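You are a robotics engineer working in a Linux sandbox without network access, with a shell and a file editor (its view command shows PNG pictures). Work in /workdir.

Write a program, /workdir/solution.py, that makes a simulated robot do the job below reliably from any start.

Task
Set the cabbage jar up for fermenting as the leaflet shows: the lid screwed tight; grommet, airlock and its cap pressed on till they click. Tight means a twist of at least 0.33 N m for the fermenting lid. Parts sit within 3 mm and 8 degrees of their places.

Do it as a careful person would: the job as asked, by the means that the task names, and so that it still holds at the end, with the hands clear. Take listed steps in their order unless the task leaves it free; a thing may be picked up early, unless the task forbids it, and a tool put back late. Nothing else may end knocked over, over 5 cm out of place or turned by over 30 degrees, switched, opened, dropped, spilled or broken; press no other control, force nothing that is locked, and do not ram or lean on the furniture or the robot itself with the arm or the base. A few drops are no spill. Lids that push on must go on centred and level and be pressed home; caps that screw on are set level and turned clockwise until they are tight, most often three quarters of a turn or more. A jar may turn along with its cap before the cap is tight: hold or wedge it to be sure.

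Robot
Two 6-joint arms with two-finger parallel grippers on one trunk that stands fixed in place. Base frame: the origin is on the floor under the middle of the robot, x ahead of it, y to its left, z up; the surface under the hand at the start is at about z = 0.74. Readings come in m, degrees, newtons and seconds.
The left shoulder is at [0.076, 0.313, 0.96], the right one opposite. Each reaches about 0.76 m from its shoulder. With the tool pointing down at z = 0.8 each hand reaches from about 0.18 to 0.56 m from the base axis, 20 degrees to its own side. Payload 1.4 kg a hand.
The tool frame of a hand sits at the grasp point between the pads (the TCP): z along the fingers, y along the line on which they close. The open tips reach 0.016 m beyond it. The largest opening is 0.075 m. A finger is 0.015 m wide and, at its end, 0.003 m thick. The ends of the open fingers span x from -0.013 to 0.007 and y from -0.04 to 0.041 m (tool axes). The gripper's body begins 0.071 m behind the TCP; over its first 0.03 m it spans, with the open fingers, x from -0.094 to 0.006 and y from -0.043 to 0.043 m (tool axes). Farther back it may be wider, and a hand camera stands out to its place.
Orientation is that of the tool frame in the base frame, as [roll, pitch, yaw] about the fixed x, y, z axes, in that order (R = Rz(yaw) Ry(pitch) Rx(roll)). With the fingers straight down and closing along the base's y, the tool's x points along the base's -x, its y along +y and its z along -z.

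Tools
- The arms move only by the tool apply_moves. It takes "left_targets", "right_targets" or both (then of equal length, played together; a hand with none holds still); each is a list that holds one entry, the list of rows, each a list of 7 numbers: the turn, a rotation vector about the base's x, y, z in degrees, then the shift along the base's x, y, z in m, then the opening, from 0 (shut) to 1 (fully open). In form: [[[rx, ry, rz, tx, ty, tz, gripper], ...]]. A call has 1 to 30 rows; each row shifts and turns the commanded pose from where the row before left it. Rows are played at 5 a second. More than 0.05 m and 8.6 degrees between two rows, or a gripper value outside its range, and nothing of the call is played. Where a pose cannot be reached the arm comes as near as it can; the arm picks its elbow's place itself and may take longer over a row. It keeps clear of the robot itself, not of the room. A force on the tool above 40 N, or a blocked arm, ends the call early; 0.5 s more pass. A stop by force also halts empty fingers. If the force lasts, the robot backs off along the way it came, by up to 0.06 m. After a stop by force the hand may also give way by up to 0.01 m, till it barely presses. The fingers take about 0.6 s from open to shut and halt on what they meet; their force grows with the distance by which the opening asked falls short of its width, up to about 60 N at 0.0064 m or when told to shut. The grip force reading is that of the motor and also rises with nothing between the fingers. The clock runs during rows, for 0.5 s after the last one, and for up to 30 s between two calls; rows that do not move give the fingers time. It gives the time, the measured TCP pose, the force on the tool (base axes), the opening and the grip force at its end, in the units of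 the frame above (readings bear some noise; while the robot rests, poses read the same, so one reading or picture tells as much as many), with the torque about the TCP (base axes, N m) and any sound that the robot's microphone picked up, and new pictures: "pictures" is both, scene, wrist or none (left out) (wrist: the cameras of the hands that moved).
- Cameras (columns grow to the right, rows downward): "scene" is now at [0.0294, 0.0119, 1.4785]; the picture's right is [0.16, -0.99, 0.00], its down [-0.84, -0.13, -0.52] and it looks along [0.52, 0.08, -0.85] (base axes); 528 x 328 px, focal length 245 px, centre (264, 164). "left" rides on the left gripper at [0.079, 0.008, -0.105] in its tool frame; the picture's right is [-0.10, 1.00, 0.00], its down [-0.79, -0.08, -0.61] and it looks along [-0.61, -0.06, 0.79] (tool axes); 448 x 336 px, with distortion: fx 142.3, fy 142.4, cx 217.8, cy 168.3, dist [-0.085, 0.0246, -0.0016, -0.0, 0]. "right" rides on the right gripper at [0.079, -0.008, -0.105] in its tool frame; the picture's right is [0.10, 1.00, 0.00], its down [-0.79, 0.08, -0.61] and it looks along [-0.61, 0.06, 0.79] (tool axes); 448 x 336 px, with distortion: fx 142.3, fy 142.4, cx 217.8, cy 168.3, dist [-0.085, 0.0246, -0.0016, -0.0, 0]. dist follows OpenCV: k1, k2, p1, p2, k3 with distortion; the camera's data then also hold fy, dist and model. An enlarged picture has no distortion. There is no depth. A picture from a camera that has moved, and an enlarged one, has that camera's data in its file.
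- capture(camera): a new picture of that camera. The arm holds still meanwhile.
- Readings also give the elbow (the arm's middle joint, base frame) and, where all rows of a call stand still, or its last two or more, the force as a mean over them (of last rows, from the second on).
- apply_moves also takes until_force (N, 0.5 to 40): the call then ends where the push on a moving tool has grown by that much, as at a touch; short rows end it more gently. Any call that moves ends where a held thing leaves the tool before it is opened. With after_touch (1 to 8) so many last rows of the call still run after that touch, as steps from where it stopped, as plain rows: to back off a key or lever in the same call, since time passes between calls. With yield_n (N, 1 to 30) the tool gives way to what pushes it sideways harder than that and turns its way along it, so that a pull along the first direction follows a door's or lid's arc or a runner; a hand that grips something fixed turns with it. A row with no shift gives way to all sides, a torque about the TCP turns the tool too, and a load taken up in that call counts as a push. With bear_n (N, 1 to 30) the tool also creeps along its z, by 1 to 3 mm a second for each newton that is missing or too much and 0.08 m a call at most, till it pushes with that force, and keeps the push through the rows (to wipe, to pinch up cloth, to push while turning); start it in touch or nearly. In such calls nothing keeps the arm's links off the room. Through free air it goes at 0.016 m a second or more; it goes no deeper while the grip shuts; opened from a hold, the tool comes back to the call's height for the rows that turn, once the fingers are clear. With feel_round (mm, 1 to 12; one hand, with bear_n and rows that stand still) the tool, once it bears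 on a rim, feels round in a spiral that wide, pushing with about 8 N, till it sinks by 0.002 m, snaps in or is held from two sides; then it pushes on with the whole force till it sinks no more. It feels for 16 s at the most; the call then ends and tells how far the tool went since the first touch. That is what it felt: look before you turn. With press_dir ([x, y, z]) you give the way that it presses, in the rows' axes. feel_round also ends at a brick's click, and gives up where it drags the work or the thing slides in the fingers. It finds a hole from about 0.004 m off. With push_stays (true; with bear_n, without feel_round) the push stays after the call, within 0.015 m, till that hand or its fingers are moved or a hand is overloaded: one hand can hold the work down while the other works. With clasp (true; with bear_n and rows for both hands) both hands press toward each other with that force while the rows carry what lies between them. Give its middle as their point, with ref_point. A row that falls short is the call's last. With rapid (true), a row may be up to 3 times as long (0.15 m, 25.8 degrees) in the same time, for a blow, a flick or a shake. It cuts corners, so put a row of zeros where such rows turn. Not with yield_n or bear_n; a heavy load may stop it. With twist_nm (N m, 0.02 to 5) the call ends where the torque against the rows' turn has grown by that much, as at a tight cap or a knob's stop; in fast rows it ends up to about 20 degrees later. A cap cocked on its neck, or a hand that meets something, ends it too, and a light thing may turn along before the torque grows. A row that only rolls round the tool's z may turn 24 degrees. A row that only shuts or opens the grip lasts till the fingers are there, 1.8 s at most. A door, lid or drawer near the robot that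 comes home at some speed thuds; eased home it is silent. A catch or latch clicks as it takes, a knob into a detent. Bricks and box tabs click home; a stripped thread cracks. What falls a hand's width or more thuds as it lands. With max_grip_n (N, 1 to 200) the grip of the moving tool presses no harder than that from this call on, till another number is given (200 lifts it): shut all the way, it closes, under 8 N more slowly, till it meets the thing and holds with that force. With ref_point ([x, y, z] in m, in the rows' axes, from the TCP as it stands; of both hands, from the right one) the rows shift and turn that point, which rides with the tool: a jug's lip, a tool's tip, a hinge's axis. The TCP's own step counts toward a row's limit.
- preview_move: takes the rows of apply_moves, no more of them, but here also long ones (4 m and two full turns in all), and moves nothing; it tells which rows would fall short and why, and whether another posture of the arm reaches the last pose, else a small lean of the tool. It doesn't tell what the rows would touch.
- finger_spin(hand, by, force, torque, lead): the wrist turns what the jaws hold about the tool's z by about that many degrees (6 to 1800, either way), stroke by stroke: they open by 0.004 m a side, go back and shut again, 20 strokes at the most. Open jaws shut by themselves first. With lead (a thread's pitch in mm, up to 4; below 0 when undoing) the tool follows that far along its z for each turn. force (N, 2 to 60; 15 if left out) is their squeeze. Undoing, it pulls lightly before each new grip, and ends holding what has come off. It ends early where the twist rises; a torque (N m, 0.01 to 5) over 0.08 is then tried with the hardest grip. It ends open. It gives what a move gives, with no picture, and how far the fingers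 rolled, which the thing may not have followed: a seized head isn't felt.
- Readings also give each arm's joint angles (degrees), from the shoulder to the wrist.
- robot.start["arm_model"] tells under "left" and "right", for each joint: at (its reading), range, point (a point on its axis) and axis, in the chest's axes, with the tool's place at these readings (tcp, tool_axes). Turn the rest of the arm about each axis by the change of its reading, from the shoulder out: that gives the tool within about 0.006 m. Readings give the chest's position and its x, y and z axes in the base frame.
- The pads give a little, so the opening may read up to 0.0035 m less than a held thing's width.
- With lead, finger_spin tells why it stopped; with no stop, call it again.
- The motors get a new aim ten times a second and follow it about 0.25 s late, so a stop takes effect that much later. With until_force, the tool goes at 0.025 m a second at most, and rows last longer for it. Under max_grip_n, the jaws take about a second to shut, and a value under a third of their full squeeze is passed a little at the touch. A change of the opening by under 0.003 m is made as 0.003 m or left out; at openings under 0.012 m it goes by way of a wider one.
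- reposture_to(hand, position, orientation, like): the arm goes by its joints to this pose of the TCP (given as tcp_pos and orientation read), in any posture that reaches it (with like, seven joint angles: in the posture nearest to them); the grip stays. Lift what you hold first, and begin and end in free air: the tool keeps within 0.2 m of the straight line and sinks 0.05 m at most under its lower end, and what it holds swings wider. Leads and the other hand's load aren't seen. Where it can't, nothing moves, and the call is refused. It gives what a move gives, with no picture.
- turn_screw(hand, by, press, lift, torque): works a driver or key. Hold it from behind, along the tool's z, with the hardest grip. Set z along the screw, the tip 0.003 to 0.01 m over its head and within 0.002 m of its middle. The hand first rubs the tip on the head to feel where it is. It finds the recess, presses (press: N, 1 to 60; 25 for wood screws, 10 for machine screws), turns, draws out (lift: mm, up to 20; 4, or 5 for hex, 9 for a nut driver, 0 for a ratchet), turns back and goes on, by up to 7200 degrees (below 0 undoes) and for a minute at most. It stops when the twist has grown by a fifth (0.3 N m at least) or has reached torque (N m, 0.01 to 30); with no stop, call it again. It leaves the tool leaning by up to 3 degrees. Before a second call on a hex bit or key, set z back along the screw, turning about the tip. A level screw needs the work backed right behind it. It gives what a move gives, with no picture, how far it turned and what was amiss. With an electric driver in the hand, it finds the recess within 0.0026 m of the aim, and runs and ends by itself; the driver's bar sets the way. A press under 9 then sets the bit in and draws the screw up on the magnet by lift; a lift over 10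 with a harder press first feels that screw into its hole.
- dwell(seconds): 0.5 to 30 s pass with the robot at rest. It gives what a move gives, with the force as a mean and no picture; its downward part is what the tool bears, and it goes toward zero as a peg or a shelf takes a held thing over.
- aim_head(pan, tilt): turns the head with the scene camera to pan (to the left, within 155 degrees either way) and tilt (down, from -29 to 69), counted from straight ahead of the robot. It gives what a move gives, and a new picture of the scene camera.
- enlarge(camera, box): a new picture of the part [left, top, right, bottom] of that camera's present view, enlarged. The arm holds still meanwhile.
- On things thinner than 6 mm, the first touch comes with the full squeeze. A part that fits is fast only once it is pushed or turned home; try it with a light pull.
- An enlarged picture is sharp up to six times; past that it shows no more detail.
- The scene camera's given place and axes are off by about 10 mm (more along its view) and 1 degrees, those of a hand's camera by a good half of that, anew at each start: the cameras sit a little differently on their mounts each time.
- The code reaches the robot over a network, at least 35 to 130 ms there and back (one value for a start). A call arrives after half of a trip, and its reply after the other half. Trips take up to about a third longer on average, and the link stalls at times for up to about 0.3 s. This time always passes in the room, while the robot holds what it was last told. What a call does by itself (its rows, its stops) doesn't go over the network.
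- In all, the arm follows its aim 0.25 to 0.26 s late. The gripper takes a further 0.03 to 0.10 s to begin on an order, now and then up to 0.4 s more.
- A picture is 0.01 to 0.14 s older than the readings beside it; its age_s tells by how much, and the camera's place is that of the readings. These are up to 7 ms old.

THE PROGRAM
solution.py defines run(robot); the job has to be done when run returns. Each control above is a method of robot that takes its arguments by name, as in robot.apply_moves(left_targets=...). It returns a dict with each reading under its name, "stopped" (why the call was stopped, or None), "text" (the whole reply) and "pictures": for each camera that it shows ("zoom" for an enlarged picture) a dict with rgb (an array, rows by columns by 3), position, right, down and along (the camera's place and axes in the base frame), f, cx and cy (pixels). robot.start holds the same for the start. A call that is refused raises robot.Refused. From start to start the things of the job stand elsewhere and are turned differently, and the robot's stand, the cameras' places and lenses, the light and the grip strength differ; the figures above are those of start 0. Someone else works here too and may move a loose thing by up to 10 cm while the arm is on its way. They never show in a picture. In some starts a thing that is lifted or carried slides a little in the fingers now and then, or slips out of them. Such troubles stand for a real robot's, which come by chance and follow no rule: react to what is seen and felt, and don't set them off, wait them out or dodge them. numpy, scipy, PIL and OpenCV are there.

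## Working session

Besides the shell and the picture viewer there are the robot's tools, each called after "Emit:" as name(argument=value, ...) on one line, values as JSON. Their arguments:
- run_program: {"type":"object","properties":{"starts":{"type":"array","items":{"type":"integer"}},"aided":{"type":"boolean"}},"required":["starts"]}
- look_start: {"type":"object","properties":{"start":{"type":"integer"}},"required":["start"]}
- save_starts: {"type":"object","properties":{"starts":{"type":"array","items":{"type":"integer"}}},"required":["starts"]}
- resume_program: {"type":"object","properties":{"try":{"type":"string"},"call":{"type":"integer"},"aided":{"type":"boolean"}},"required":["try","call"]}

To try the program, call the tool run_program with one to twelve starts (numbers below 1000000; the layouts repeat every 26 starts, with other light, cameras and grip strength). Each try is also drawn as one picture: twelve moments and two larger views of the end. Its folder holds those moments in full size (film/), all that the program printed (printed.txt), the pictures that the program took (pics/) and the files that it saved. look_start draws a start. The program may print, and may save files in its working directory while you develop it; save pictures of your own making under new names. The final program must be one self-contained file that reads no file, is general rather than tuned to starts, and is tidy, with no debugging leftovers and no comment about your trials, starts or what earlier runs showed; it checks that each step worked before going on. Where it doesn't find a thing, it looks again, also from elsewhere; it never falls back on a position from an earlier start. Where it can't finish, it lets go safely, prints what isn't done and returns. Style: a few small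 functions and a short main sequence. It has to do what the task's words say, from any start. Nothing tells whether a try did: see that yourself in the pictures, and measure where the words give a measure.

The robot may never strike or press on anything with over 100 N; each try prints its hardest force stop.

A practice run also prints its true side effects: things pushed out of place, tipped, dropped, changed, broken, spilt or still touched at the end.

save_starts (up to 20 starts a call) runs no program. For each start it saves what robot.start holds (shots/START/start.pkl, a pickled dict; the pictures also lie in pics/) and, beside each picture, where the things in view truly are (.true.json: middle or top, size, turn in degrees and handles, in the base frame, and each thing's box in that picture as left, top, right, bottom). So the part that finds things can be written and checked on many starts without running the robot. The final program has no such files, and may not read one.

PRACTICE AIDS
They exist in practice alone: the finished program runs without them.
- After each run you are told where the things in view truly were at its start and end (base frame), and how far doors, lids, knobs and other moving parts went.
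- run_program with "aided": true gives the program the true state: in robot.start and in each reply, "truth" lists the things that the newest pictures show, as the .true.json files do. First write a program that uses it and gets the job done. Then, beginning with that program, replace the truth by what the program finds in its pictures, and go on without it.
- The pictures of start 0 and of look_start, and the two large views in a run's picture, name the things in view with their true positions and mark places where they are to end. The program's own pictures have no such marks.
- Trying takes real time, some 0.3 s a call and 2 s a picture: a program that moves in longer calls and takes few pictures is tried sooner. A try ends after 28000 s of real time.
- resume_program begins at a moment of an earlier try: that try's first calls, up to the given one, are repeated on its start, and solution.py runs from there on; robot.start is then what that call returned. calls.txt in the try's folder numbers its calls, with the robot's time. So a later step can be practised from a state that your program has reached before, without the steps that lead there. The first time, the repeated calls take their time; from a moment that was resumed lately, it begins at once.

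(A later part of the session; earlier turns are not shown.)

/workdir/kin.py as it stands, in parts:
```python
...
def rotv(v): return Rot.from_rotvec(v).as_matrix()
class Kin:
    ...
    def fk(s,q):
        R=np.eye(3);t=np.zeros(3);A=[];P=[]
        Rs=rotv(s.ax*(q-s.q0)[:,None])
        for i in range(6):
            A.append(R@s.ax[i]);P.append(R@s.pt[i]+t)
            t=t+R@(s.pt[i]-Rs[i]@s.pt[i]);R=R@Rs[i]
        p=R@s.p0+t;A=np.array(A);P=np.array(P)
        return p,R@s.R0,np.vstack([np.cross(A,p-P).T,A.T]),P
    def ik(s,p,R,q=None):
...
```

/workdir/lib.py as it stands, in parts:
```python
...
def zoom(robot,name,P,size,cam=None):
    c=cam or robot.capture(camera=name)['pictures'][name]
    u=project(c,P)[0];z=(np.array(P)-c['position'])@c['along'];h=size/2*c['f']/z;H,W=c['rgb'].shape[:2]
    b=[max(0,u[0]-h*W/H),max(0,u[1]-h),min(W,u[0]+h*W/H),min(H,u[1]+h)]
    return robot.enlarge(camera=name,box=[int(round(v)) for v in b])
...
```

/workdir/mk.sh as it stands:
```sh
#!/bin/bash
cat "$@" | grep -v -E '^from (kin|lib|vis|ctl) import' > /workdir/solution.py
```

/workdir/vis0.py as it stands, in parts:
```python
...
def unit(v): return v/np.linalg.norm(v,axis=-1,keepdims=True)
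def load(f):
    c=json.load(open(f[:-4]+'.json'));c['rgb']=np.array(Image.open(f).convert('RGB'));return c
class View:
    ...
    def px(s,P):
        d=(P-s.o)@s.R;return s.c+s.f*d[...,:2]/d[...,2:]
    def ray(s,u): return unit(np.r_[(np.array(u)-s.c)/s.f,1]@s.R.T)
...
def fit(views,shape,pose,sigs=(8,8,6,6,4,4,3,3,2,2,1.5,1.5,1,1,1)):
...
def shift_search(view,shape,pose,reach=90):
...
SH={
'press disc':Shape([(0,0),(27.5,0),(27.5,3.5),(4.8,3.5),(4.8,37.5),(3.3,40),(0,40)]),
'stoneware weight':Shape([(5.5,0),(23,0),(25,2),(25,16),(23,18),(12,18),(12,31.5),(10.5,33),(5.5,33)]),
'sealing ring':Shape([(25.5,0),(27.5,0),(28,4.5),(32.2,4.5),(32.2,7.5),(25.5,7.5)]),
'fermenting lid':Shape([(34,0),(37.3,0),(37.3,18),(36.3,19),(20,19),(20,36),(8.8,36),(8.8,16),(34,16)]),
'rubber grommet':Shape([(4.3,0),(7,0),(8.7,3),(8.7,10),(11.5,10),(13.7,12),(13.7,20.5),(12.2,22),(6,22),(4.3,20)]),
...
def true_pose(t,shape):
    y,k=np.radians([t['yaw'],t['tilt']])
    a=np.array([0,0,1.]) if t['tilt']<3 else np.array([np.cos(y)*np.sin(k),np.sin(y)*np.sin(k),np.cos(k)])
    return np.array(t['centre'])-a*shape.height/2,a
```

View /workdir/pics/b.png

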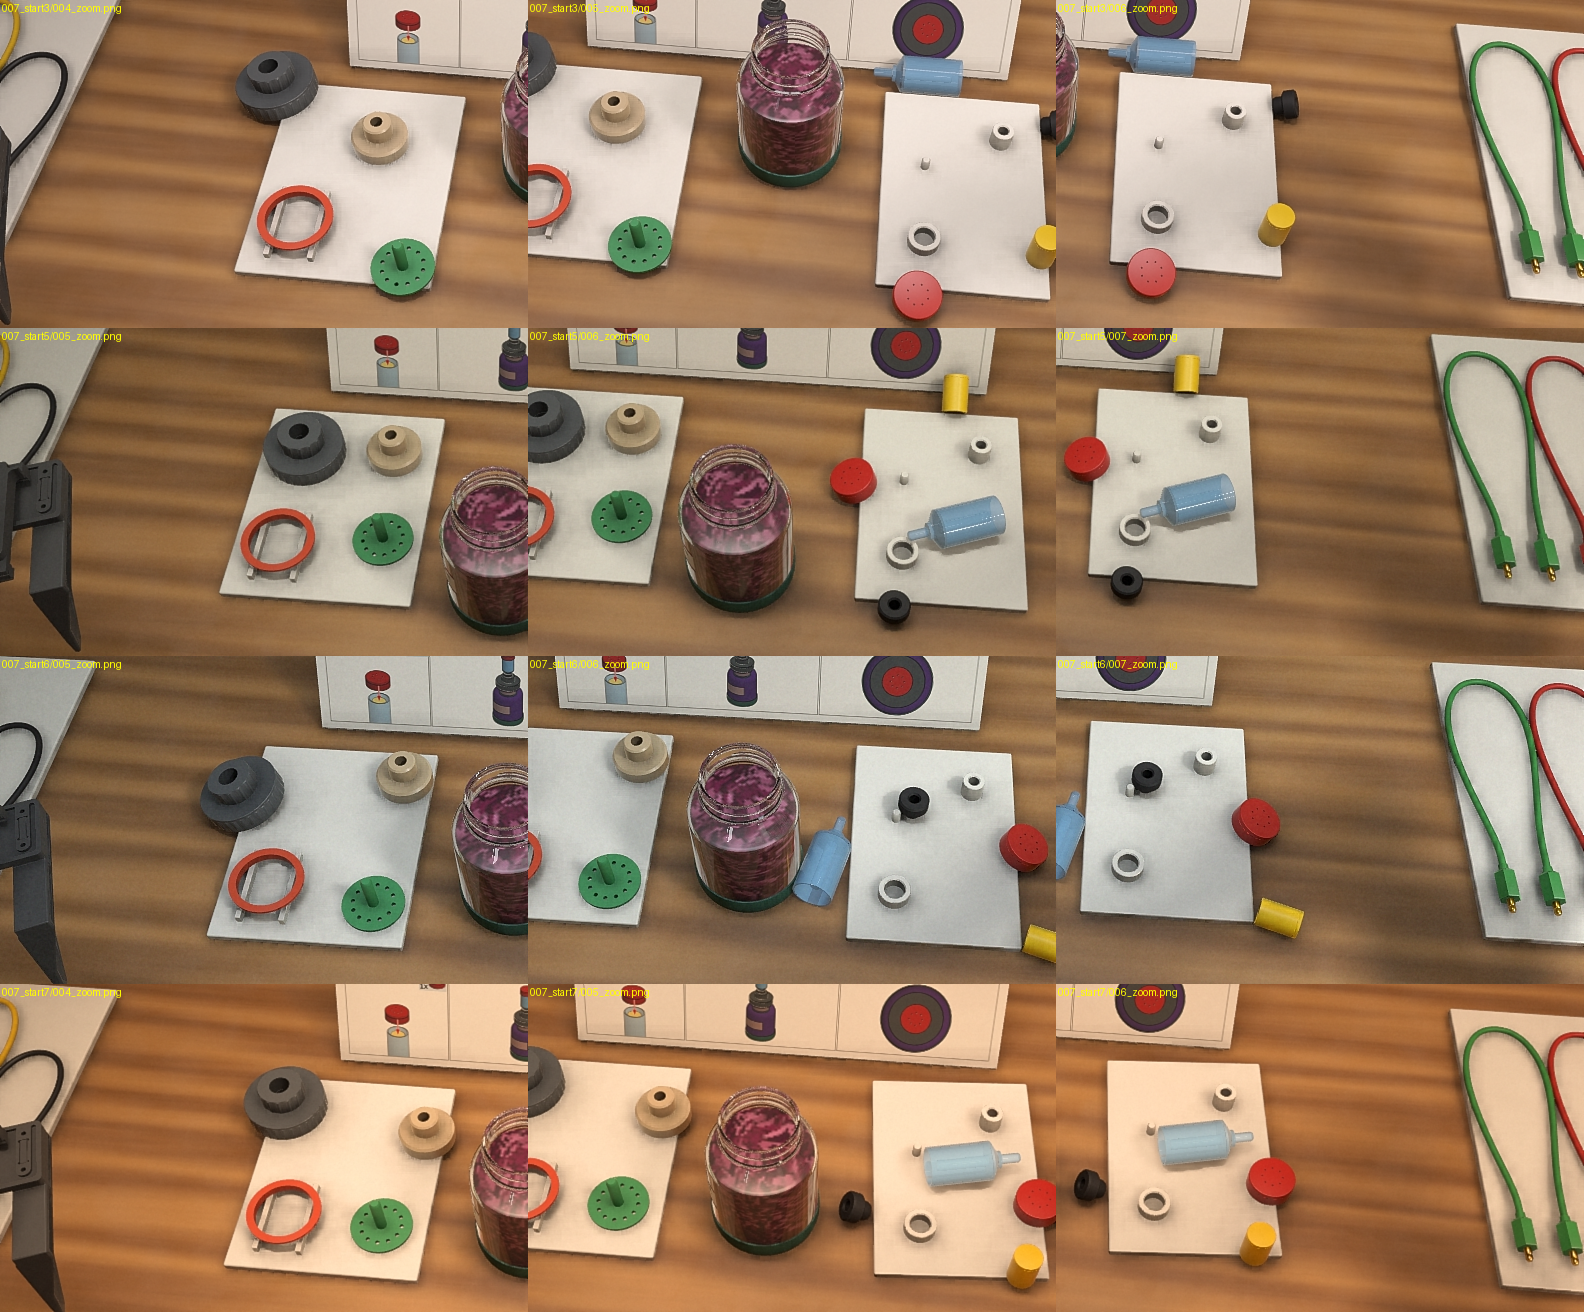

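```bash
cd /workdir; cat > t2.py <<'E'
from vis0 import *
import glob,pickle
np.set_printoptions(precision=2,suppress=True,linewidth=200)
def mount(st,side):
    c=st['pictures'][side];R=Rot.from_euler('xyz',st[side+'_orientation'],degrees=True).as_matrix()
    return R.T@(c['position']-st[side+'_tcp_pos']),R.T@np.array([c['right'],c['down'],c['along']]).T
def apexes(v,w):
    g=v.img[...,0];out=[]
    for sg in(-1,1):
        u=v.px(np.array([0.004,sg*(w/2+0.001),0.016]));d=unit(u-v.px(np.array([0.004,sg*(w/2+0.003),0.006])))
        x0,y0=np.maximum(np.round(u).astype(int)-45,0);p=cv2.resize(g[y0:y0+90,x0:x0+90],None,fx=4,fy=4,interpolation=cv2.INTER_LINEAR)
        lo,hi=np.percentile(p,[5,60]);n,lab,stats,_=cv2.connectedComponentsWithStats((p<(lo+hi)/2).astype(np.uint8))
        k=np.bincount(lab[-1][lab[-1]>0]).argmax();yy,xx=np.nonzero(lab==k);X=(np.c_[xx,yy]+.5)/4-.5+[x0,y0]
        s=X@d;out.append(X[s>s.max()-3].mean(0)+d*1.5)
    return out
res=[]
for d in sorted(glob.glob('runs/007*')):
    st=pickle.load(open(f'shots/{d.split("start")[1]}/start.pkl','rb'));fs=sorted(glob.glob(d+'/pics/*zoom.png'))[-4:]
    ws=[float(x) for x in open(d+'/printed.txt').read().split()]
    for k,side in enumerate(('left','right')):
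        o,R=mount(st,side);A=[];b=[]
        for f,w in zip(fs[2*k:2*k+2],ws[2*k:]):
            v=View(load(f));v.o,v.R=o,R
            for sg,u in zip((-1,1),apexes(v,w)):
                r=v.ray(u);M=np.eye(3)-np.outer(r,r);A.append(np.c_[M,M[:,1]*sg]);b.append(M@(o-[0,sg*w/2,0]))
        x,rr=np.linalg.lstsq(np.vstack(A),np.hstack(b))[:2];print(d,side,o*1000,x*1000,np.sqrt(rr)*1000,v.f);res.append(x*1000)
print(np.mean(res,0),np.std(res,0))
E
python t2.py
```

```text
runs/007_start2 left [  80.73    8.12 -103.62] [ 7.8   0.49 17.3   1.24] [0.3] 436.6
runs/007_start2 right [  79.98   -8.31 -104.28] [ 2.05  6.59 23.79  1.24] [0.24] 436.6
runs/007_start3 left [  80.53    7.53 -103.55] [ 8.66 -1.28 21.68  1.24] [0.37] 436.6
runs/007_start3 right [  79.44   -8.51 -104.46] [ 3.7  -0.97 24.13  1.18] [0.28] 436.6
runs/007_start5 left [  80.39    7.73 -103.79] [ 3.34  3.88 13.39  1.03] [0.46] 436.6
runs/007_start5 right [  79.77   -8.21 -104.03] [ 4.37 -6.2  28.84  1.07] [0.33] 436.6
runs/007_start6 left [  80.59    7.87 -103.95] [ 7.42  1.43 10.66  1.07] [0.53] 436.6
runs/007_start6 right [  79.67   -8.01 -104.15] [ 9.68 -1.46 12.51  1.1 ] [0.46] 436.6
runs/007_start7 left [  80.61    7.86 -104.02] [ 7.81  2.89 15.45  1.18] [0.55] 436.6
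runs/007_start7 right [  79.8    -8.42 -104.13] [ 7.64 -1.06 11.05  1.03] [0.62] 436.6
runs/007_start9 left [  80.35    7.58 -103.8 ] [ 3.38  5.4  17.48  1.1 ] [0.57] 436.6
runs/007_start9 right [  79.79   -8.51 -104.14] [ 23.52  -4.06 -21.02  -8.83] [5.68] 436.6
[ 7.45  0.47 14.61  0.3 ] [ 5.41  3.61 12.07  2.75]
```

```bash
cd /workdir; cat > arm0.py <<'E'
import numpy as np, time, pickle
from kin import *
np.set_printoptions(precision=4,suppress=True,linewidth=200)
DOWN=np.diag([-1.,1,-1])
def rv(R): return Rot.from_matrix(R).as_rotvec()
def rz(d): return rotv([0,0,np.radians(d)])
def ry(d): return rotv([0,np.radians(d),0])
def rx(d): return rotv([np.radians(d),0,0])
def truth(r): return {t['name']:t for t in r.get('truth',[])}
class Arm:
    def __init__(s,robot,side):
        s.robot=robot;s.side=side;s.K=Kin(robot.start,side);s.read(robot.start);s.cq=s.q.copy();s.g=1.
        s.K.lim=s.K.lim+np.radians([4,-4]);s.K.lim[2,0]=np.radians(30)
        s.play=np.radians([.45,1.55,1.05,1.1,1.2,.85]);s.bias=np.zeros(6)
    def read(s,r):
        s.r=r;s.p=np.array(r[s.side+'_tcp_pos']);s.R=Rot.from_euler('xyz',r[s.side+'_orientation'],degrees=True).as_matrix()
        s.f=np.array(r[s.side+'_contact_force']);s.w=r[s.side+'_width']
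        q=np.radians(r[s.side+'_joint angles'])[[0,1,3,4,5,6]];p,R,J,_=s.K.fk(q)
        A=np.vstack([J[:3]/1e-4,J[3:]/1e-3,np.eye(6)/1e-3])
        s.q=q+np.linalg.lstsq(A,np.r_[(s.p-p)/1e-4,rv(s.R@R.T)/1e-3,np.zeros(6)])[0]
    def send(s,C,step=0.035,hold=0,**k):
        rows=[];p0,R0=s.K.fk(s.cq)[:2];c0=s.cq
        for c in C:
            p,R=s.K.fk(c)[:2];n=int(max(np.linalg.norm(p-p0)/step,np.linalg.norm(rv(R@R0.T))/0.125))+1
            for x in np.linspace(c0,c,n+1)[1:]:
                p,R=s.K.fk(x)[:2];rows.append([*map(float,np.degrees(rv(R@R0.T))),*map(float,p-p0),s.g]);p0,R0=p,R
            c0=c
        rows+=[[0]*6+[s.g]]*hold;s.cq=c0;k.setdefault('pictures','none')
        for i in range(0,len(rows),30):
            s.read(s.robot.apply_moves(**{s.side+'_targets':[rows[i:i+30]]},**k))
            if s.r['stopped']: s.cq=s.q.copy();s.bias*=0;break
        return s.r
    def follow(s,Q,**k):
        q0=s.q;C=[];way=np.zeros(6);last=q0.copy()
        for q in Q:
            go=abs(q-last)>np.radians(0.08);way[go]=np.sign(q-last)[go];last[go]=q[go];C.append(q+way*s.play+s.bias)
        s.send(C,**k)
        if not s.r['stopped']:
            lag=s.cq-s.bias-s.q;moved=(abs(s.q-q0)>np.radians(0.1))&(way!=0)
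            s.bias+=np.where(moved,0.6*(lag-way*s.play),lag-np.clip(lag,-s.play,s.play))
        return s.r
    def go(s,p,R,g=None,**k):
        if g is not None:s.g=g
        q=s.K.ik(np.array(p,float),R,s.q)
        if q is None: print('UNREACHABLE',p);return None
        return s.follow(np.linspace(s.q,q,2+int(abs(q-s.q).max()/0.12))[1:],**k)
    def settle(s,p,R,tol=0.0005,n=5):
        log=[]
        for i in range(n):
            e=np.r_[p-s.p,rv(R@s.R.T)];log.append(round(np.linalg.norm(e[:3])*1000,1))
            if np.linalg.norm(e[:3])<tol and np.linalg.norm(e[3:])<0.02:break
            J=s.K.fk(s.q)[2];W=np.array([1,1,1,.03,.03,.01]);free=np.ones(6,bool)
            for _ in range(3):
                A=J*W[:,None]*free;d=np.linalg.solve(A.T@A+np.diag([.1,.05,.05,.01,.01,.01])**2,A.T@(W*e));free&=abs(d)>np.radians(0.09)
            s.follow([s.q+d*free])
        return log
def project(c,P):
    d=np.atleast_2d(P)-c['position'];z=d@c['along'];x=d@c['right']/z;y=d@c['down']/z
    if 'dist' in c:
        k=c['dist'];r2=x*x+y*y;m=1+k[0]*r2+k[1]*r2*r2
        x,y=x*m+2*k[2]*x*y,y*m+k[2]*(r2+2*y*y)
    return np.c_[c['cx']+c['f']*x,c['cy']+c.get('fy',c['f'])*y]
def zoom(robot,name,P,size,cam=None):
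    c=cam or robot.capture(camera=name)['pictures'][name]
    u=project(c,P)[0];z=(np.array(P)-c['position'])@c['along'];h=size/2*c['f']/z;H,W=c['rgb'].shape[:2]
    b=[max(0,u[0]-h*W/H),max(0,u[1]-h),min(W,u[0]+h*W/H),min(H,u[1]+h)]
    return robot.enlarge(camera=name,box=[int(round(v)) for v in b])
E
cat > exp/e4.py <<'E'
def run(robot):
    L=Arm(robot,'left');R=Arm(robot,'right');T=truth(robot.start);log=[];rng=np.random.default_rng(0)
    for a,sg,names in((L,1,['sealing ring','fermenting lid','press disc','stoneware weight','cabbage jar']),(R,-1,['airlock cap','rubber grommet','airlock float','cabbage jar'])):
        a.go([0.26,0.2*sg,0.85],rz(-20*sg)@DOWN)
        for g in(0.4,1):
            a.go(a.p,a.R,g=g,hold=4);log.append(('tip',a.side,a.r,robot.enlarge(camera=a.side,box=[148,126,288,231])))
        c0=robot.start['pictures'][a.side];p0=np.array(robot.start[a.side+'_tcp_pos']);R0=Rot.from_euler('xyz',robot.start[a.side+'_orientation'],degrees=True).as_matrix()
        for n in names:
            P=np.array(T[n]['centre']);d=P[:2]-[0.06,0.3*sg];az=np.degrees(np.arctan2(d[1],d[0]));jar='jar' in n
            if jar:P=P+[0,0,.05]
            a.go(np.r_[P[:2]-d/np.linalg.norm(d)*0.1,0.97],rz(az)@ry(-20)@DOWN);k=0
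            for tries in range(200):
                roll=rng.uniform(-100,100);tilt=rng.uniform(-5,33)
                if tilt>15:roll*=0.3
                Rt=rz(az)@ry(-tilt)@rz(roll)@DOWN;p=P-Rt[:,2]*rng.uniform(0.05,0.08)+rng.uniform(-.02,.02,3)*[1,1,0]
                if a.K.ik(p,Rt,a.q) is None:continue
                a.go(p,Rt);s=a.settle(p,Rt)
                c=dict(c0);M=a.R@R0.T;c['position']=a.p+M@(c0['position']-p0)
                for x in('right','down','along'):c[x]=M@c0[x]
                z=zoom(robot,a.side,P,0.15 if jar else 0.11,c);log.append((n,a.side,a.r,z));print(s,end=' ');k+=1
                if k==5:break
            print(np.degrees(a.bias).round(2))
            a.go(np.r_[P[:2]-d/np.linalg.norm(d)*0.1,0.97],rz(az)@ry(-20)@DOWN)
        a.go([0.27,0.42*sg,0.95],rz(20*sg)@DOWN)
    pickle.dump((T,log),open('log.pkl','wb'))
E
./mk.sh kin.py arm0.py exp/e4.py
```

```text
(no output)
```

Emit:
run_program(starts=[0,9,7], aided=true)

```text
start 0: the program ran to its end; ended at 371 s after 325 calls; force stops 0; side effects: none; picture: runs/008_start0/film.png
truly, at the start (base frame, m): cabbage jar middle [0.425, 0.108, 0.811], turned 18.0 degrees; press disc middle [0.42, 0.219, 0.768], turned 166.0 degrees; stoneware weight middle [0.543, 0.213, 0.764], turned -166.0 degrees; sealing ring middle [0.447, 0.31, 0.76], turned -90.0 degrees; airlock float middle [0.504, 0.02, 0.758], turned 168.0 degrees; fermenting lid middle [0.552, 0.31, 0.766], turned -90.0 degrees; rubber grommet middle [0.56, -0.066, 0.759], turned -40.0 degrees; airlock body middle [0.401, -0.137, 0.765], turned -102.0 degrees; airlock cap middle [0.445, -0.037, 0.756], turned 62.0 degrees; red hose plug middle [0.438, -0.441, 0.756], turned 5.0 degrees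; green hose plug middle [0.438, -0.401, 0.756], turned -15.0 degrees; red hose plug middle [0.438, -0.479, 0.756], turned -19.0 degrees; green hose plug middle [0.438, -0.363, 0.756], turned 10.0 degrees; black hose plug middle [0.438, 0.583, 0.756], turned -37.0 degrees; black hose plug middle [0.438, 0.621, 0.756], turned 36.0 degrees; long hose board middle [0.552, -0.46, 0.744], turned -90.0 degrees
truly, at the end (base frame, m): cabbage jar middle [0.428, 0.108, 0.811], turned 22.0 degrees; press disc middle [0.42, 0.219, 0.768], turned 166.0 degrees; stoneware weight middle [0.543, 0.213, 0.764], turned -166.0 degrees; sealing ring middle [0.447, 0.31, 0.76], turned -90.0 degrees; airlock float middle [0.504, 0.02, 0.758], turned 168.0 degrees; fermenting lid middle [0.552, 0.31, 0.766], turned -90.0 degrees; rubber grommet middle [0.56, -0.066, 0.759], turned -40.0 degrees; airlock body middle [0.401, -0.137, 0.765], turned -102.0 degrees; airlock cap middle [0.445, -0.037, 0.756], turned 62.0 degrees; red hose plug middle [0.438, -0.441, 0.756], turned 5.0 degrees; green hose plug middle [0.438, -0.401, 0.756], turned -15.0 degrees; red hose plug middle [0.438, -0.479, 0.756], turned -19.0 degrees; green hose plug middle [0.438, -0.363, 0.756], turned 10.0 degrees; black hose plug middle [0.438, 0.583, 0.756], turned -37.0 degrees; black hose plug middle [0.438, 0.621, 0.756], turned 36.0 degrees; jar weight board middle [0.502, 0.27, 0.748], turned -90.0 degrees
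4(0.9), np.float64(0.9)] [np.float64(1.1), np.float64(0.5), np.float64(1.0), np.float64(0.6), np.float64(1.4)] [np.float64(2.1), np.float64(0.9), np.float64(0.8), np.float64(1.0), np.float64(0.3)] [ 0.01 -0.07 -0.15  0.05 -0.04  0.03]
[np.float64(7.3), np.float64(1.8), np.float64(1.0), np.float64(0.9), np.float64(0.8)] [np.float64(1.2), np.float64(0.4)] [np.float64(1.8), np.float64(1.7), np.float64(1.3), np.float64(1.0), np.float64(1.3)] [np.float64(1.7), np.float64(0.8), np.float64(1.0), np.float64(1.0), np.float64(0.7)] [np.float64(4.2), np.float64(1.9), np.float64(0.5)] [ 0.1  -0.32 -0.05  0.29  0.18  0.36]
[np.float64(5.7), np.float64(1.3), np.float64(0.6), np.float64(0.6), np.float64(0.6)] [np.float64(4.2), np.float64(2.4), np.float64(3.0), np.float64(0.7), np.float64(0.6)] [np.float64(4.9), np.float64(2.9), np.float64(1.5), np.float64(1.8), np.float64(0.7)] [np.float64(4.1), np.float64(1.4), np.float64(1.7), np.float64(1.6), np.float64(0.6)] [np.float64(4.5), np.float64(6.6), np.float64(3.7), np.float64(2.7), np.float64(1.6)] [-0.   -0.45  0.26 -0.26  0.05 -0.27]
[np.float64(2.1), np.float64(3.2), np.float64(1.4), np.float64(1.2), np.float64(1.2)] [np.float64(6.1), np.float64(4.0), np.float64(1.4), np.float64(7.0), np.float64(3.5)] [np.float64(1.6), np.float64(1.2), np.float64(0.9), np.float64(0.5), np.float64(1.0)] [np.float64(5.8), np.float64(4.8), np.float64(2.2), np.float64(1.3), np.float64(1.6)] [np.float64(9.1), np.float64(1.9), np.float64(1.4), np.float64(1.1), np.float64(0.8)] [ 0.16 -0.65 -0.23 -0.26 -0.04  0.08]
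[np.float64(9.6), np.float64(3.0), np.float64(2.8), np.float64(2.6), np.float64(1.6)] [np.float64(21.9), np.float64(17.9), np.float64(14.2), np.float64(13.1), np.float64(13.8)] [np.float64(17.3), np.float64(16.4), np.float64(15.0), np.float64(9.6), np.float64(6.3)] [np.float64(20.1), np.float64(16.6), np.float64(8.9), np.float64(3.3), np.float64(1.3)] [np.float64(3.7), np.float64(2.8), np.float64(2.5), np.float64(2.1), np.float64(2.0)] [ 0.32 -1.02  0.35 -0.65 -1.73 -0.24]
[np.float64(3.6), np.float64(2.4), np.float64(1.3), np.float64(1.1), np.float64(1.6)] [np.float64(6.8), np.float64(3.0), np.float64(1.6), np.float64(2.4), np.float64(1.6)] [np.float64(4.1), np.float64(2.8), np.float64(2.0), np.float64(0.9), np.float64(0.9)] [np.float64(4.0), np.float64(1.7), np.float64(1.6), np.float64(0.8), np.float64(1.0)] [np.float64(9.3), np.float64(2.9), np.float64(1.9), np.float64(0.6), np.float64(1.0)] [ 0.1  -0.62 -0.22  0.02  0.03 -0.01]

start 9: the program ran to its end; ended at 365 s after 329 calls; force stops 0; side effects: none; picture: runs/008_start9/film.png
truly, at the start (base frame, m): cabbage jar middle [0.481, 0.11, 0.811], turned 105.0 degrees; press disc middle [0.462, 0.234, 0.768], turned 5.0 degrees; stoneware weight middle [0.557, 0.225, 0.764], turned -90.0 degrees; sealing ring middle [0.447, 0.31, 0.76], turned -90.0 degrees; airlock float middle [0.407, -0.004, 0.766], turned -32.0 degrees; fermenting lid middle [0.552, 0.31, 0.766], turned -90.0 degrees; rubber grommet middle [0.48, -0.063, 0.759], turned 88.0 degrees; airlock body middle [0.576, -0.072, 0.766], turned 56.0 degrees; airlock cap middle [0.576, -0.028, 0.756], turned -117.0 degrees; black hose plug middle [0.438, 0.583, 0.756], turned -37.0 degrees; black hose plug middle [0.438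, 0.621, 0.756], turned 36.0 degrees; airlock board middle [0.502, -0.07, 0.753], turned -90.0 degrees; yellow hose plug middle [0.438, 0.659, 0.756], turned -13.0 degrees; yellow hose plug middle [0.438, 0.697, 0.756], turned 13.0 degrees; green hose plug middle [0.438, -0.363, 0.756], turned 10.0 degrees; black hose middle [0.542, 0.602, 0.753]
truly, at the end (base frame, m): cabbage jar middle [0.481, 0.11, 0.811], turned 105.0 degrees; press disc middle [0.462, 0.234, 0.768], turned 5.0 degrees; stoneware weight middle [0.557, 0.225, 0.764], turned -90.0 degrees; sealing ring middle [0.447, 0.31, 0.76], turned -90.0 degrees; airlock float middle [0.407, -0.004, 0.766], turned -32.0 degrees; fermenting lid middle [0.527, 0.292, 0.766], turned -89.0 degrees; rubber grommet middle [0.48, -0.063, 0.759], turned 88.0 degrees; airlock body middle [0.576, -0.072, 0.766], turned 56.0 degrees; airlock cap middle [0.576, -0.028, 0.756], turned -117.0 degrees; green hose plug middle [0.438, -0.401, 0.756], turned -15.0 degrees; red hose plug middle [0.438, -0.441, 0.756], turned 5.0 degrees; green hose plug middle [0.438, -0.363, 0.756], turned 10.0 degrees; red hose plug middle [0.438, -0.479, 0.756], turned -19.0 degrees; black hose plug middle [0.438, 0.583, 0.756], turned -37.0 degrees; jar weight board middle [0.502, 0.27, 0.748], turned -90.0 degrees; yellow hose plug middle [0.438, 0.659, 0.756], turned -13.0 degrees
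loat64(2.7), np.float64(1.2), np.float64(1.9), np.float64(0.5)] [np.float64(4.9), np.float64(2.6), np.float64(1.1), np.float64(1.1), np.float64(1.4)] [ 0.05  0.13 -0.52  0.23 -0.05  0.07]
[np.float64(4.5), np.float64(2.3), np.float64(1.3), np.float64(1.6), np.float64(1.0)] [np.float64(3.8), np.float64(3.5), np.float64(2.2), np.float64(0.5), np.float64(1.2)] [np.float64(2.6), np.float64(2.5), np.float64(1.4), np.float64(0.7), np.float64(0.7)] [np.float64(3.6), np.float64(1.0), np.float64(0.5), np.float64(0.9), np.float64(0.3)] [np.float64(3.7), np.float64(4.8), np.float64(2.0), np.float64(1.1), np.float64(1.4)] [ 0.01  0.15 -0.52  0.23  0.23  0.34]
[np.float64(6.2), np.float64(1.7), np.float64(0.7), np.float64(0.8), np.float64(1.5)] [np.float64(8.7), np.float64(1.4), np.float64(0.5), np.float64(0.6), np.float64(0.4)] [np.float64(15.7), np.float64(5.8), np.float64(4.2), np.float64(1.8), np.float64(1.3)] [np.float64(15.1), np.float64(2.6), np.float64(2.5), np.float64(1.9), np.float64(5.0)] [np.float64(9.8), np.float64(3.6), np.float64(2.2), np.float64(2.2), np.float64(0.9)] [ 0.02  0.33  0.15 -0.26 -0.08 -0.25]
[np.float64(13.3), np.float64(2.5), np.float64(3.5), np.float64(1.8), np.float64(1.3)] [np.float64(2.6), np.float64(1.5), np.float64(2.2), np.float64(3.2), np.float64(2.6)] [np.float64(8.8), np.float64(3.2), np.float64(0.3)] [np.float64(10.8), np.float64(2.9), np.float64(1.1), np.float64(0.6), np.float64(1.0)] [np.float64(5.7), np.float64(1.6), np.float64(0.9), np.float64(0.8), np.float64(1.0)] [ 0.09 -0.03 -0.15 -0.23 -0.06 -0.  ]
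[np.float64(4.4), np.float64(1.9), np.float64(2.1), np.float64(1.3), np.float64(2.0)] [np.float64(6.3), np.float64(3.6), np.float64(1.8), np.float64(0.9), np.float64(2.0)] [np.float64(7.6), np.float64(2.7), np.float64(2.1), np.float64(0.7), np.float64(1.0)] [np.float64(2.9), np.float64(1.5), np.float64(1.4), np.float64(0.9), np.float64(0.4)] [np.float64(6.3), np.float64(2.9), np.float64(1.3), np.float64(1.4), np.float64(1.0)] [ 0.12 -0.16  0.14 -0.17  0.28  0.17]
[np.float64(9.5), np.float64(3.1), np.float64(2.2), np.float64(9.1), np.float64(2.9)] [np.float64(8.0), np.float64(2.6), np.float64(2.3), np.float64(1.2), np.float64(0.6)] [np.float64(10.7), np.float64(4.3), np.float64(2.0), np.float64(2.0), np.float64(3.9)] [np.float64(5.5), np.float64(3.0), np.float64(3.4), np.float64(2.9), np.float64(11.4)] [np.float64(1.4), np.float64(3.1), np.float64(1.8), np.float64(1.6), np.float64(5.1)] [ 0.06 -1.49  1.81 -0.66  0.13  0.  ]

start 7: the program ran to its end; ended at 376 s after 337 calls; force stops 0; side effects: none; picture: runs/008_start7/film.png
truly, at the start (base frame, m): cabbage jar middle [0.457, 0.094, 0.811], turned 176.0 degrees; press disc middle [0.447, 0.225, 0.768], turned -90.0 degrees; stoneware weight middle [0.546, 0.201, 0.764], turned 88.0 degrees; sealing ring middle [0.447, 0.31, 0.76], turned -90.0 degrees; airlock float middle [0.408, -0.131, 0.766], turned -57.0 degrees; fermenting lid middle [0.568, 0.34, 0.766], turned 35.0 degrees; rubber grommet middle [0.46, 0.013, 0.752], turned 27.0 degrees; airlock body middle [0.509, -0.089, 0.766], turned -75.0 degrees; airlock cap middle [0.477, -0.147, 0.756], turned 178.0 degrees; red hose plug middle [0.438, -0.441, 0.756], turned 5.0 degrees; red hose plug middle [0.438, -0.479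, 0.756], turned -19.0 degrees; green hose plug middle [0.438, -0.401, 0.756], turned -15.0 degrees; green hose plug middle [0.438, -0.363, 0.756], turned 10.0 degrees; black hose plug middle [0.438, 0.583, 0.756], turned -37.0 degrees; black hose plug middle [0.438, 0.621, 0.756], turned 36.0 degrees; yellow hose plug middle [0.438, 0.659, 0.756], turned -13.0 degrees
truly, at the end (base frame, m): cabbage jar middle [0.333, 0.116, 0.787], turned -98.0 degrees; press disc middle [0.447, 0.225, 0.768], turned -90.0 degrees; stoneware weight middle [0.505, 0.269, 0.764], turned 84.0 degrees; sealing ring middle [0.447, 0.31, 0.76], turned -90.0 degrees; airlock float middle [0.388, -0.13, 0.752], turned -86.0 degrees; fermenting lid middle [0.568, 0.34, 0.766], turned 35.0 degrees; rubber grommet middle [0.46, 0.013, 0.752], turned 27.0 degrees; airlock body middle [0.512, -0.088, 0.766], turned 12.0 degrees; airlock cap middle [0.477, -0.147, 0.756], turned 178.0 degrees; green hose plug middle [0.438, -0.401, 0.756], turned -15.0 degrees; red hose plug middle [0.438, -0.441, 0.756], turned 5.0 degrees; green hose plug middle [0.438, -0.363, 0.756], turned 10.0 degrees; red hose plug middle [0.438, -0.479, 0.756], turned -19.0 degrees; black hose plug middle [0.438, 0.583, 0.756], turned -37.0 degrees; jar weight board middle [0.502, 0.27, 0.748], turned -90.0 degrees; yellow hose plug middle [0.438, 0.659, 0.756], turned -13.0 degrees
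.float64(1.1), np.float64(2.1)] [np.float64(3.0), np.float64(2.0), np.float64(1.2), np.float64(0.6), np.float64(0.6)] [-0.13 -0.85  0.02 -0.17 -0.22 -0.58]
[np.float64(2.5), np.float64(1.4), np.float64(1.6), np.float64(0.7), np.float64(0.9)] [np.float64(2.3), np.float64(1.5), np.float64(1.9), np.float64(1.5), np.float64(1.2)] [np.float64(1.8), np.float64(1.2), np.float64(0.9), np.float64(1.8), np.float64(1.5)] [np.float64(3.7), np.float64(1.5), np.float64(1.4), np.float64(1.3), np.float64(0.9)] [np.float64(1.9), np.float64(2.0), np.float64(0.6), np.float64(1.1), np.float64(0.6)] [-0.17 -0.39  0.25  0.03 -0.31 -0.27]
[np.float64(8.1), np.float64(4.9), np.float64(4.4), np.float64(2.4), np.float64(1.1)] [np.float64(0.8), np.float64(2.1), np.float64(0.8), np.float64(1.7), np.float64(0.7)] [np.float64(3.7), np.float64(1.7), np.float64(1.1), np.float64(0.5), np.float64(0.9)] [np.float64(4.7), np.float64(2.0), np.float64(1.3), np.float64(1.3), np.float64(1.0)] [np.float64(7.1), np.float64(4.8), np.float64(3.6), np.float64(0.9), np.float64(1.4)] [-0.15  0.05 -0.15  0.05 -0.12 -0.41]
[np.float64(5.0), np.float64(1.6), np.float64(0.7), np.float64(0.9), np.float64(0.8)] [np.float64(7.8), np.float64(1.6), np.float64(2.2), np.float64(2.3), np.float64(0.5)] [np.float64(13.9), np.float64(11.7), np.float64(3.0), np.float64(3.1), np.float64(3.4)] [np.float64(8.4), np.float64(2.3), np.float64(1.2), np.float64(3.5), np.float64(1.1)] [np.float64(13.7), np.float64(5.0), np.float64(3.2), np.float64(1.4), np.float64(1.9)] [ 0.12 -0.84  0.26 -0.02  0.05 -0.21]
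[np.float64(11.1), np.float64(6.2), np.float64(3.5), np.float64(1.5), np.float64(1.4)] [np.float64(2.6), np.float64(2.0), np.float64(1.0), np.float64(1.1), np.float64(0.9)] [np.float64(5.2), np.float64(3.9), np.float64(1.4), np.float64(1.5), np.float64(1.4)] [np.float64(3.1), np.float64(3.5), np.float64(6.4), np.float64(2.0), np.float64(2.2)] [np.float64(2.2), np.float64(1.7), np.float64(1.4), np.float64(2.1), np.float64(1.8)] [ 0.31  0.06 -0.14  0.3   0.19 -0.02]
[np.float64(7.1), np.float64(5.7), np.float64(1.7), np.float64(3.8), np.float64(2.1)] [np.float64(3.1), np.float64(3.6), np.float64(1.4), np.float64(2.3), np.float64(1.7)] [np.float64(3.6), np.float64(3.8), np.float64(5.5), np.float64(3.4), np.float64(1.8)] [np.float64(6.9), np.float64(4.5), np.float64(3.8), np.float64(4.2), np.float64(4.7)] [np.float64(7.8), np.float64(4.8), np.float64(2.4), np.float64(1.8), np.float64(1.5)] [ 0.06 -0.22 -0.18 -0.51 -0.02 -0.01]
```

```bash
cd /workdir; cat > t3.py <<'E'
from vis0 import *
from kin import Kin
from arm0 import Arm,rv
import pickle,sys
np.set_printoptions(precision=1,suppress=True,linewidth=200)
class Rb: pass
out={}
for s in (0,9,7):
    st=pickle.load(open(f'shots/{s}/start.pkl','rb'));T,log=pickle.load(open(f'runs/008_start{s}/log.pkl','rb'));rb=Rb();rb.start=st
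    A={k:Arm(rb,k) for k in('left','right')};out[s]=[]
    for n,side,r,z in log:
        if n in('tip','cabbage jar'):continue
        a=A[side];a.read(z);v=View(z['pictures']['zoom']);sh=SH[n];t=truth={t['name']:t for t in z['truth']}.get(n,T[n]);tp=true_pose(t,sh)
        if t['tilt']>3: continue
        p=shift_search(v,sh,tp);p,q=fit([v],sh,p)
        out[s].append((n,side,a.q,v,p,tp,q))
        if s==0:print(s,n[-6:],np.degrees(a.q),((p[0]+p[1]*sh.height/2-tp[0]-tp[1]*sh.height/2)*1000).round(1),np.degrees(np.cross(tp[1],p[1]))[:2].round(1),round(q,2),a.R.T@(v.o-a.p)*1000)
pickle.dump(out,open('cal.pkl','wb'))
E
python t3.py
```

```text
Traceback (most recent call last):
  File "/workdir/t3.py", line 13, in <module>
    a=A[side];a.read(z);v=View(z['pictures']['zoom']);sh=SH[n];t=truth={t['name']:t for t in z['truth']}.get(n,T[n]);tp=true_pose(t,sh)
              ~~~~~~^^^
  File "/workdir/arm0.py", line 16, in read
    s.r=r;s.p=np.array(r[s.side+'_tcp_pos']);s.R=Rot.from_euler('xyz',r[s.side+'_orientation'],degrees=True).as_matrix()
                       ~^^^^^^^^^^^^^^^^^^^
KeyError: 'left_tcp_pos'
```

```bash
cd /workdir; sed -i 's/a.read(z)/a.read(r)/' t3.py; python t3.py
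```

```text
0 g ring [ -6.2  33.4 100.6  41.1  89.8  22.4] [  0.2  -0.7 -10. ] [-2.   2.5] 0.82 [  80.5    7.6 -103.9]
0 g ring [ -4.4  22.5 116.3  18.6  88.5   3.8] [  2.1  -2.3 -12. ] [-2.6  2.6] 0.84 [  80.6    7.7 -104. ]
0 g ring [-9.3 37.4 89.4 56.7 90.6 63.3] [-0.5 -1.2 -8. ] [-1.   1.8] 0.88 [  80.6    7.5 -104. ]
0 g ring [  2.   27.6 110.5  31.   90.9 -36.8] [ -1.7  -1.3 -13.4] [-2.   2.8] 0.84 [  80.6    7.7 -104. ]
0 g ring [-4.8 32.3 95.  42.8 89.7 19.9] [-0.5 -2.6 -8.8] [-1.9  2.5] 0.85 [  80.7    7.9 -104.3]
0 ng lid [-4.4 56.2 58.  55.8 89.3 34.4] [ 3.   0.7 -9.1] [-1.7  1.5] 0.69 [  80.4    7.8 -104. ]
0 ng lid [ -1.6  29.9 102.7  18.6  89.4  -1.4] [  4.8  -0.3 -15.9] [-2.2  1.8] 0.71 [  80.4    7.6 -104.1]
0 ng lid [-1.7 62.9 42.9 66.3 89.5 18.7] [ 0.1  1.1 -8.3] [-1.4  1.5] 0.71 [  80.9    7.9 -104.4]
0 ng lid [ -1.   30.9 101.8  20.8  89.6 -25.7] [  3.9  -0.6 -15.9] [-2.5  1.8] 0.73 [  80.5    7.7 -104. ]
0 ng lid [ -0.2  29.6 108.7  10.9  90.1 -16.9] [  5.2   0.1 -17.2] [-2.5  2.1] 0.71 [  80.5    7.7 -103.9]
0 s disc [ 12.4   7.8 137.7   3.1  89.3  -4.1] [  5.1  -1.7 -16.3] [-2.1  3.2] 0.86 [  79.9    7.8 -103.9]
0 s disc [  4.7  16.4 120.8  30.4  88.4  81.1] [  1.6  -0.2 -13.5] [-1.7  2.6] 0.81 [  80.7    7.5 -103.8]
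0 s disc [ 15.3  17.3 120.3  19.4  90.9  -3.1] [  2.1  -2.3 -14.7] [-1.8  2.9] 0.83 [  80.1    7.7 -103.8]
0 s disc [  5.1  14.3 134.7  -0.8  86.5  19.7] [  6.2  -1.4 -13.1] [-2.6 -0.4] 0.67 [  78.9    6.8 -103.9]
0 s disc [ 15.3   8.  135.9   4.3  91.1 -19.2] [  2.8  -0.2 -18.1] [-1.6  3.5] 0.86 [  81.     7.7 -103.7]
0 weight [  8.6  34.  102.3  13.8  89.3  16.9] [ -0.5   1.7 -10.6] [-2.4  4.8] 0.57 [  80.4    7.9 -103.8]
0 weight [ 12.2  33.1  98.4  25.6  90.1 -26.2] [ -4.6   2.9 -11.7] [-1.6  4.1] 0.49 [  80.5    7.9 -104.2]
0 weight [ 4.4 38.5 85.7 41.4 88.4 45.7] [-3.2  0.7 -5.4] [-1.8  3. ] 0.47 [  80.1    8.  -104. ]
0 weight [ 13.8  49.9  64.2  54.8  90.2 -27.4] [-6.1  3.4 -6.1] [-1.1  4.2] 0.53 [  80.5    7.6 -104.3]
0 weight [ 4.9 52.9 65.  58.5 89.6 71.7] [-0.8  0.  -4.5] [-1.9  3.4] 0.5 [  80.4    7.6 -103.8]
0 ck cap [ 37.5  39.7  90.6  35.2  90.3 -73.5] [-3.5 -5.3 -1.6] [1.3 1.3] 0.9 [  79.7   -8.4 -104.2]
0 ck cap [ 37.1  35.3  97.4  21.5  91.4 -19.9] [-3.3 -2.1 -2.8] [1.8 2.4] 0.92 [  79.9   -8.3 -104.2]
0 ck cap [ 39.7  52.   68.4  55.2  90.3 -66.7] [-6.2 -2.9 -5.9] [16.   5.3] 0.52 [  79.5   -8.4 -104.2]
0 ck cap [ 32.   28.3 111.4  10.9  89.1   3.9] [-1.  -0.2 -2.8] [1.8 2.5] 0.92 [  79.5   -8.3 -104.3]
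0 ck cap [32.5 64.5 39.3 78.1 89.8 -5. ] [-1.1  1.1 -0.6] [22.6 -5. ] 0.64 [  80.    -8.4 -104.4]
0 rommet [ 28.9  57.8  55.9  48.9  91.4 -25. ] [-6.4 -4.   0.1] [0.7 2.4] 0.88 [  79.9   -8.5 -104.3]
0 rommet [26.3 53.1 59.7 49.3 90.9 -3.3] [-5.3 -5.5  0.1] [0.9 2.3] 0.88 [  79.9   -8.1 -104.2]
0 rommet [ 30.9  64.6  39.9  62.4  91.6 -69.2] [-6.1 -5.1  1. ] [0.2 2.1] 0.96 [  80.    -8.1 -104. ]
0 rommet [22.4 67.3 38.5 57.3 89.4 22.1] [-1.7 -0.6  3.4] [1.4 2.2] 0.86 [  79.8   -8.5 -104. ]
0 rommet [25.  42.6 86.3 19.3 90.4 18.1] [-4.1  0.7 -0.9] [1.8 1.9] 0.91 [  79.9   -8.  -104.2]
0  float [35.  48.4 79.2 23.  89.4 -9.2] [-2.4 -2.8  0.1] [ 5.3 -1.2] 0.77 [  79.8   -8.2 -104.1]
0  float [ 38.9  49.7  71.   32.3  88.4 -27.7] [-12.2  -3.8  -2.9] [3.2 1.7] 0.82 [  79.6   -7.8 -104.6]
0  float [39.1 47.6 74.2 34.5 92.8 -9.8] [-7.4 -2.2 -1.1] [ 4.4 -1.1] 0.84 [  79.9   -8.3 -104.3]
0  float [34.4 66.1 38.  65.2 90.1 25.9] [-2.3 -4.4  3.9] [ 1.5 -2. ] 0.87 [  79.4   -8.4 -104.2]
0  float [ 37.3  51.5  72.   29.2  89.9 -13.8] [-5.9 -0.6  0.2] [ 5.1 -0.8] 0.81 [  79.8   -8.4 -104.2]Traceback (most recent call last):
  File "/workdir/t3.py", line 15, in <module>
    p=shift_search(v,sh,tp);p,q=fit([v],sh,p)
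  File "/workdir/vis0.py", line 110, in shift_search
    j,i=np.unravel_index(S.argmax(),S.shape);mid=pose[0]+pose[1]*shape.height/2
                         ^^^^^^^^
AttributeError: 'int' object has no attribute 'argmax'
```

```bash
cd /workdir; sed -i 's/^        p=shift_search(v,sh,tp);p,q=fit(\[v\],sh,p)/        try: p=shift_search(v,sh,tp);p,q=fit([v],sh,p)\n        except Exception: continue/; s/if s==0:print/if s==-1:print/' t3.py; python t3.py; cat > t4.py <<'E'
from vis0 import *
from kin import Kin
from arm0 import rv
import pickle
from scipy.optimize import least_squares
np.set_printoptions(precision=2,suppress=True,linewidth=200)
out=pickle.load(open('cal.pkl','rb'))
def torque(K,q):
    p,R,J,P=K.fk(q);A=J[3:].T
    coms=[(1,(P[1]+P[2])/2,1.3),(2,(P[2]+P[3])/2,1.0),(3,P[4],.45),(4,P[5],.4),(5,p-R@[.044,0,.09],.7)]
    return np.array([sum(m*9.81*-np.cross(A[j],c-P[j])[2] for k,c,m in coms if k>=j) for j in range(6)])
for s in out:
    st=pickle.load(open(f'shots/{s}/start.pkl','rb'))
    for side in('left','right'):
        K=Kin(st,side);O=[o for o in out[s] if o[1]==side and 'weight' not in o[0] and 'float' not in o[0] and o[6]>0.68]
        for sag in(0,1):
            def res(x,show=0):
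                r=[]
                for n,_,q,v,p,tp,_ in O:
                    p0,R0=K.fk(q)[:2];dq=x[:6]+sag*torque(K,q)*x[12:18]
                    p1,R1=K.fk(q+dq)[:2];h=SH[n].height/2
                    oc=R0.T@(v.o-p0);c=R0.T@(p[0]+p[1]*h-v.o);M=rotv(x[9:12])
                    r.append(np.r_[(p1+R1@(oc+x[6:9]+M@c)-tp[0]-tp[1]*h)*1000,np.degrees(np.cross(tp[1],R1@M@R0.T@p[1]))[:2]*2])
                if show:return np.array(r)
                return np.r_[np.ravel(r),x[:6]/.04,x[6:9]/.005,x[9:12]/.01,x[12:]/[.003,.003,.003,.01,.01,.01]]
            x=least_squares(res,np.zeros(18),loss='soft_l1',x_scale=0.01).x;r=res(x,1)
            print(s,side,len(O),sag,'dq',np.degrees(x[:6]),'mount',x[6:9]*1000,np.degrees(x[9:12]),'sag',np.degrees(x[13:16]),'mad',np.median(abs(r),0)*[1,1,1,.5,.5])
E
python t4.py
```

```text
0 left 14 0 dq [ 1.07 -0.29  2.2  -4.    1.41 -2.04] mount [  1.07   1.77 -18.49] [-0.06 -0.14  0.05] sag [0. 0. 0.] mad [1.22 0.54 1.53 0.23 0.5 ]
0 left 14 1 dq [ 0.94 -4.81  2.72 -3.3   1.44 -1.66] mount [-0.23  0.1  -8.5 ] [-0.19  0.16  0.08] sag [0.24 0.1  0.36] mad [0.59 0.47 1.15 0.22 0.16]
0 right 8 0 dq [ 0.57  1.6  -0.07 -2.38  0.73 -3.45] mount [  0.14   0.6  -10.5 ] [ 0.17 -0.52 -0.14] sag [0. 0. 0.] mad [0.75 0.65 0.19 0.32 0.26]
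0 right 8 1 dq [ 0.61  0.24  0.59 -2.21  0.74 -3.46] mount [ 0.2   0.22 -6.46] [ 0.15 -0.51 -0.13] sag [ 0.06 -0.05  0.18] mad [0.96 0.6  0.14 0.34 0.31]
9 left 12 0 dq [ 0.77  0.96 -0.2  -0.68  1.3  -2.1 ] mount [ 0.82 -5.51 -6.96] [-0.07  0.33  0.22] sag [0. 0. 0.] mad [0.48 0.94 0.51 0.1  0.13]
9 left 12 1 dq [ 0.74 -0.13 -0.15 -0.6   1.24 -2.08] mount [ 0.49 -5.83 -3.77] [-0.17  0.35  0.22] sag [0.05 0.02 0.48] mad [0.4  1.   0.53 0.11 0.12]
9 right 6 0 dq [-1.32  0.92 -0.05 -0.15 -1.81  1.64] mount [1.95 0.59 3.65] [0.33 0.33 0.06] sag [0. 0. 0.] mad [0.56 0.33 0.66 0.21 0.13]
9 right 6 1 dq [-1.32  1.59 -0.09 -0.18 -1.79  1.44] mount [1.76 0.49 5.52] [0.27 0.29 0.06] sag [-0.09  0.04  0.23] mad [0.64 0.36 0.54 0.19 0.09]
7 left 15 0 dq [-0.01  0.82 -0.08 -0.63  0.51  2.85] mount [-5.52 -2.52 -4.81] [ 0.13  0.97 -0.06] sag [0. 0. 0.] mad [0.42 0.59 0.53 0.15 0.25]
7 left 15 1 dq [-0.03  0.15  0.07 -0.58  0.46  2.85] mount [-5.64 -2.61 -2.57] [ 0.07  0.97 -0.05] sag [ 0.03 -0.01  0.35] mad [0.42 0.66 0.54 0.14 0.31]
7 right 4 0 dq [ 0.87  2.51 -3.62  4.12  2.93 -0.15] mount [ 0.7  -2.96  6.41] [-0.59  0.45  0.06] sag [0. 0. 0.] mad [0.53 0.36 0.49 0.51 0.16]
7 right 4 1 dq [ 0.84  3.05 -3.07  4.05  2.89 -0.13] mount [ 0.59 -2.85  4.98] [-0.56  0.48  0.06] sag [-0.03 -0.11 -0.21] mad [0.45 0.39 0.43 0.52 0.13]
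```

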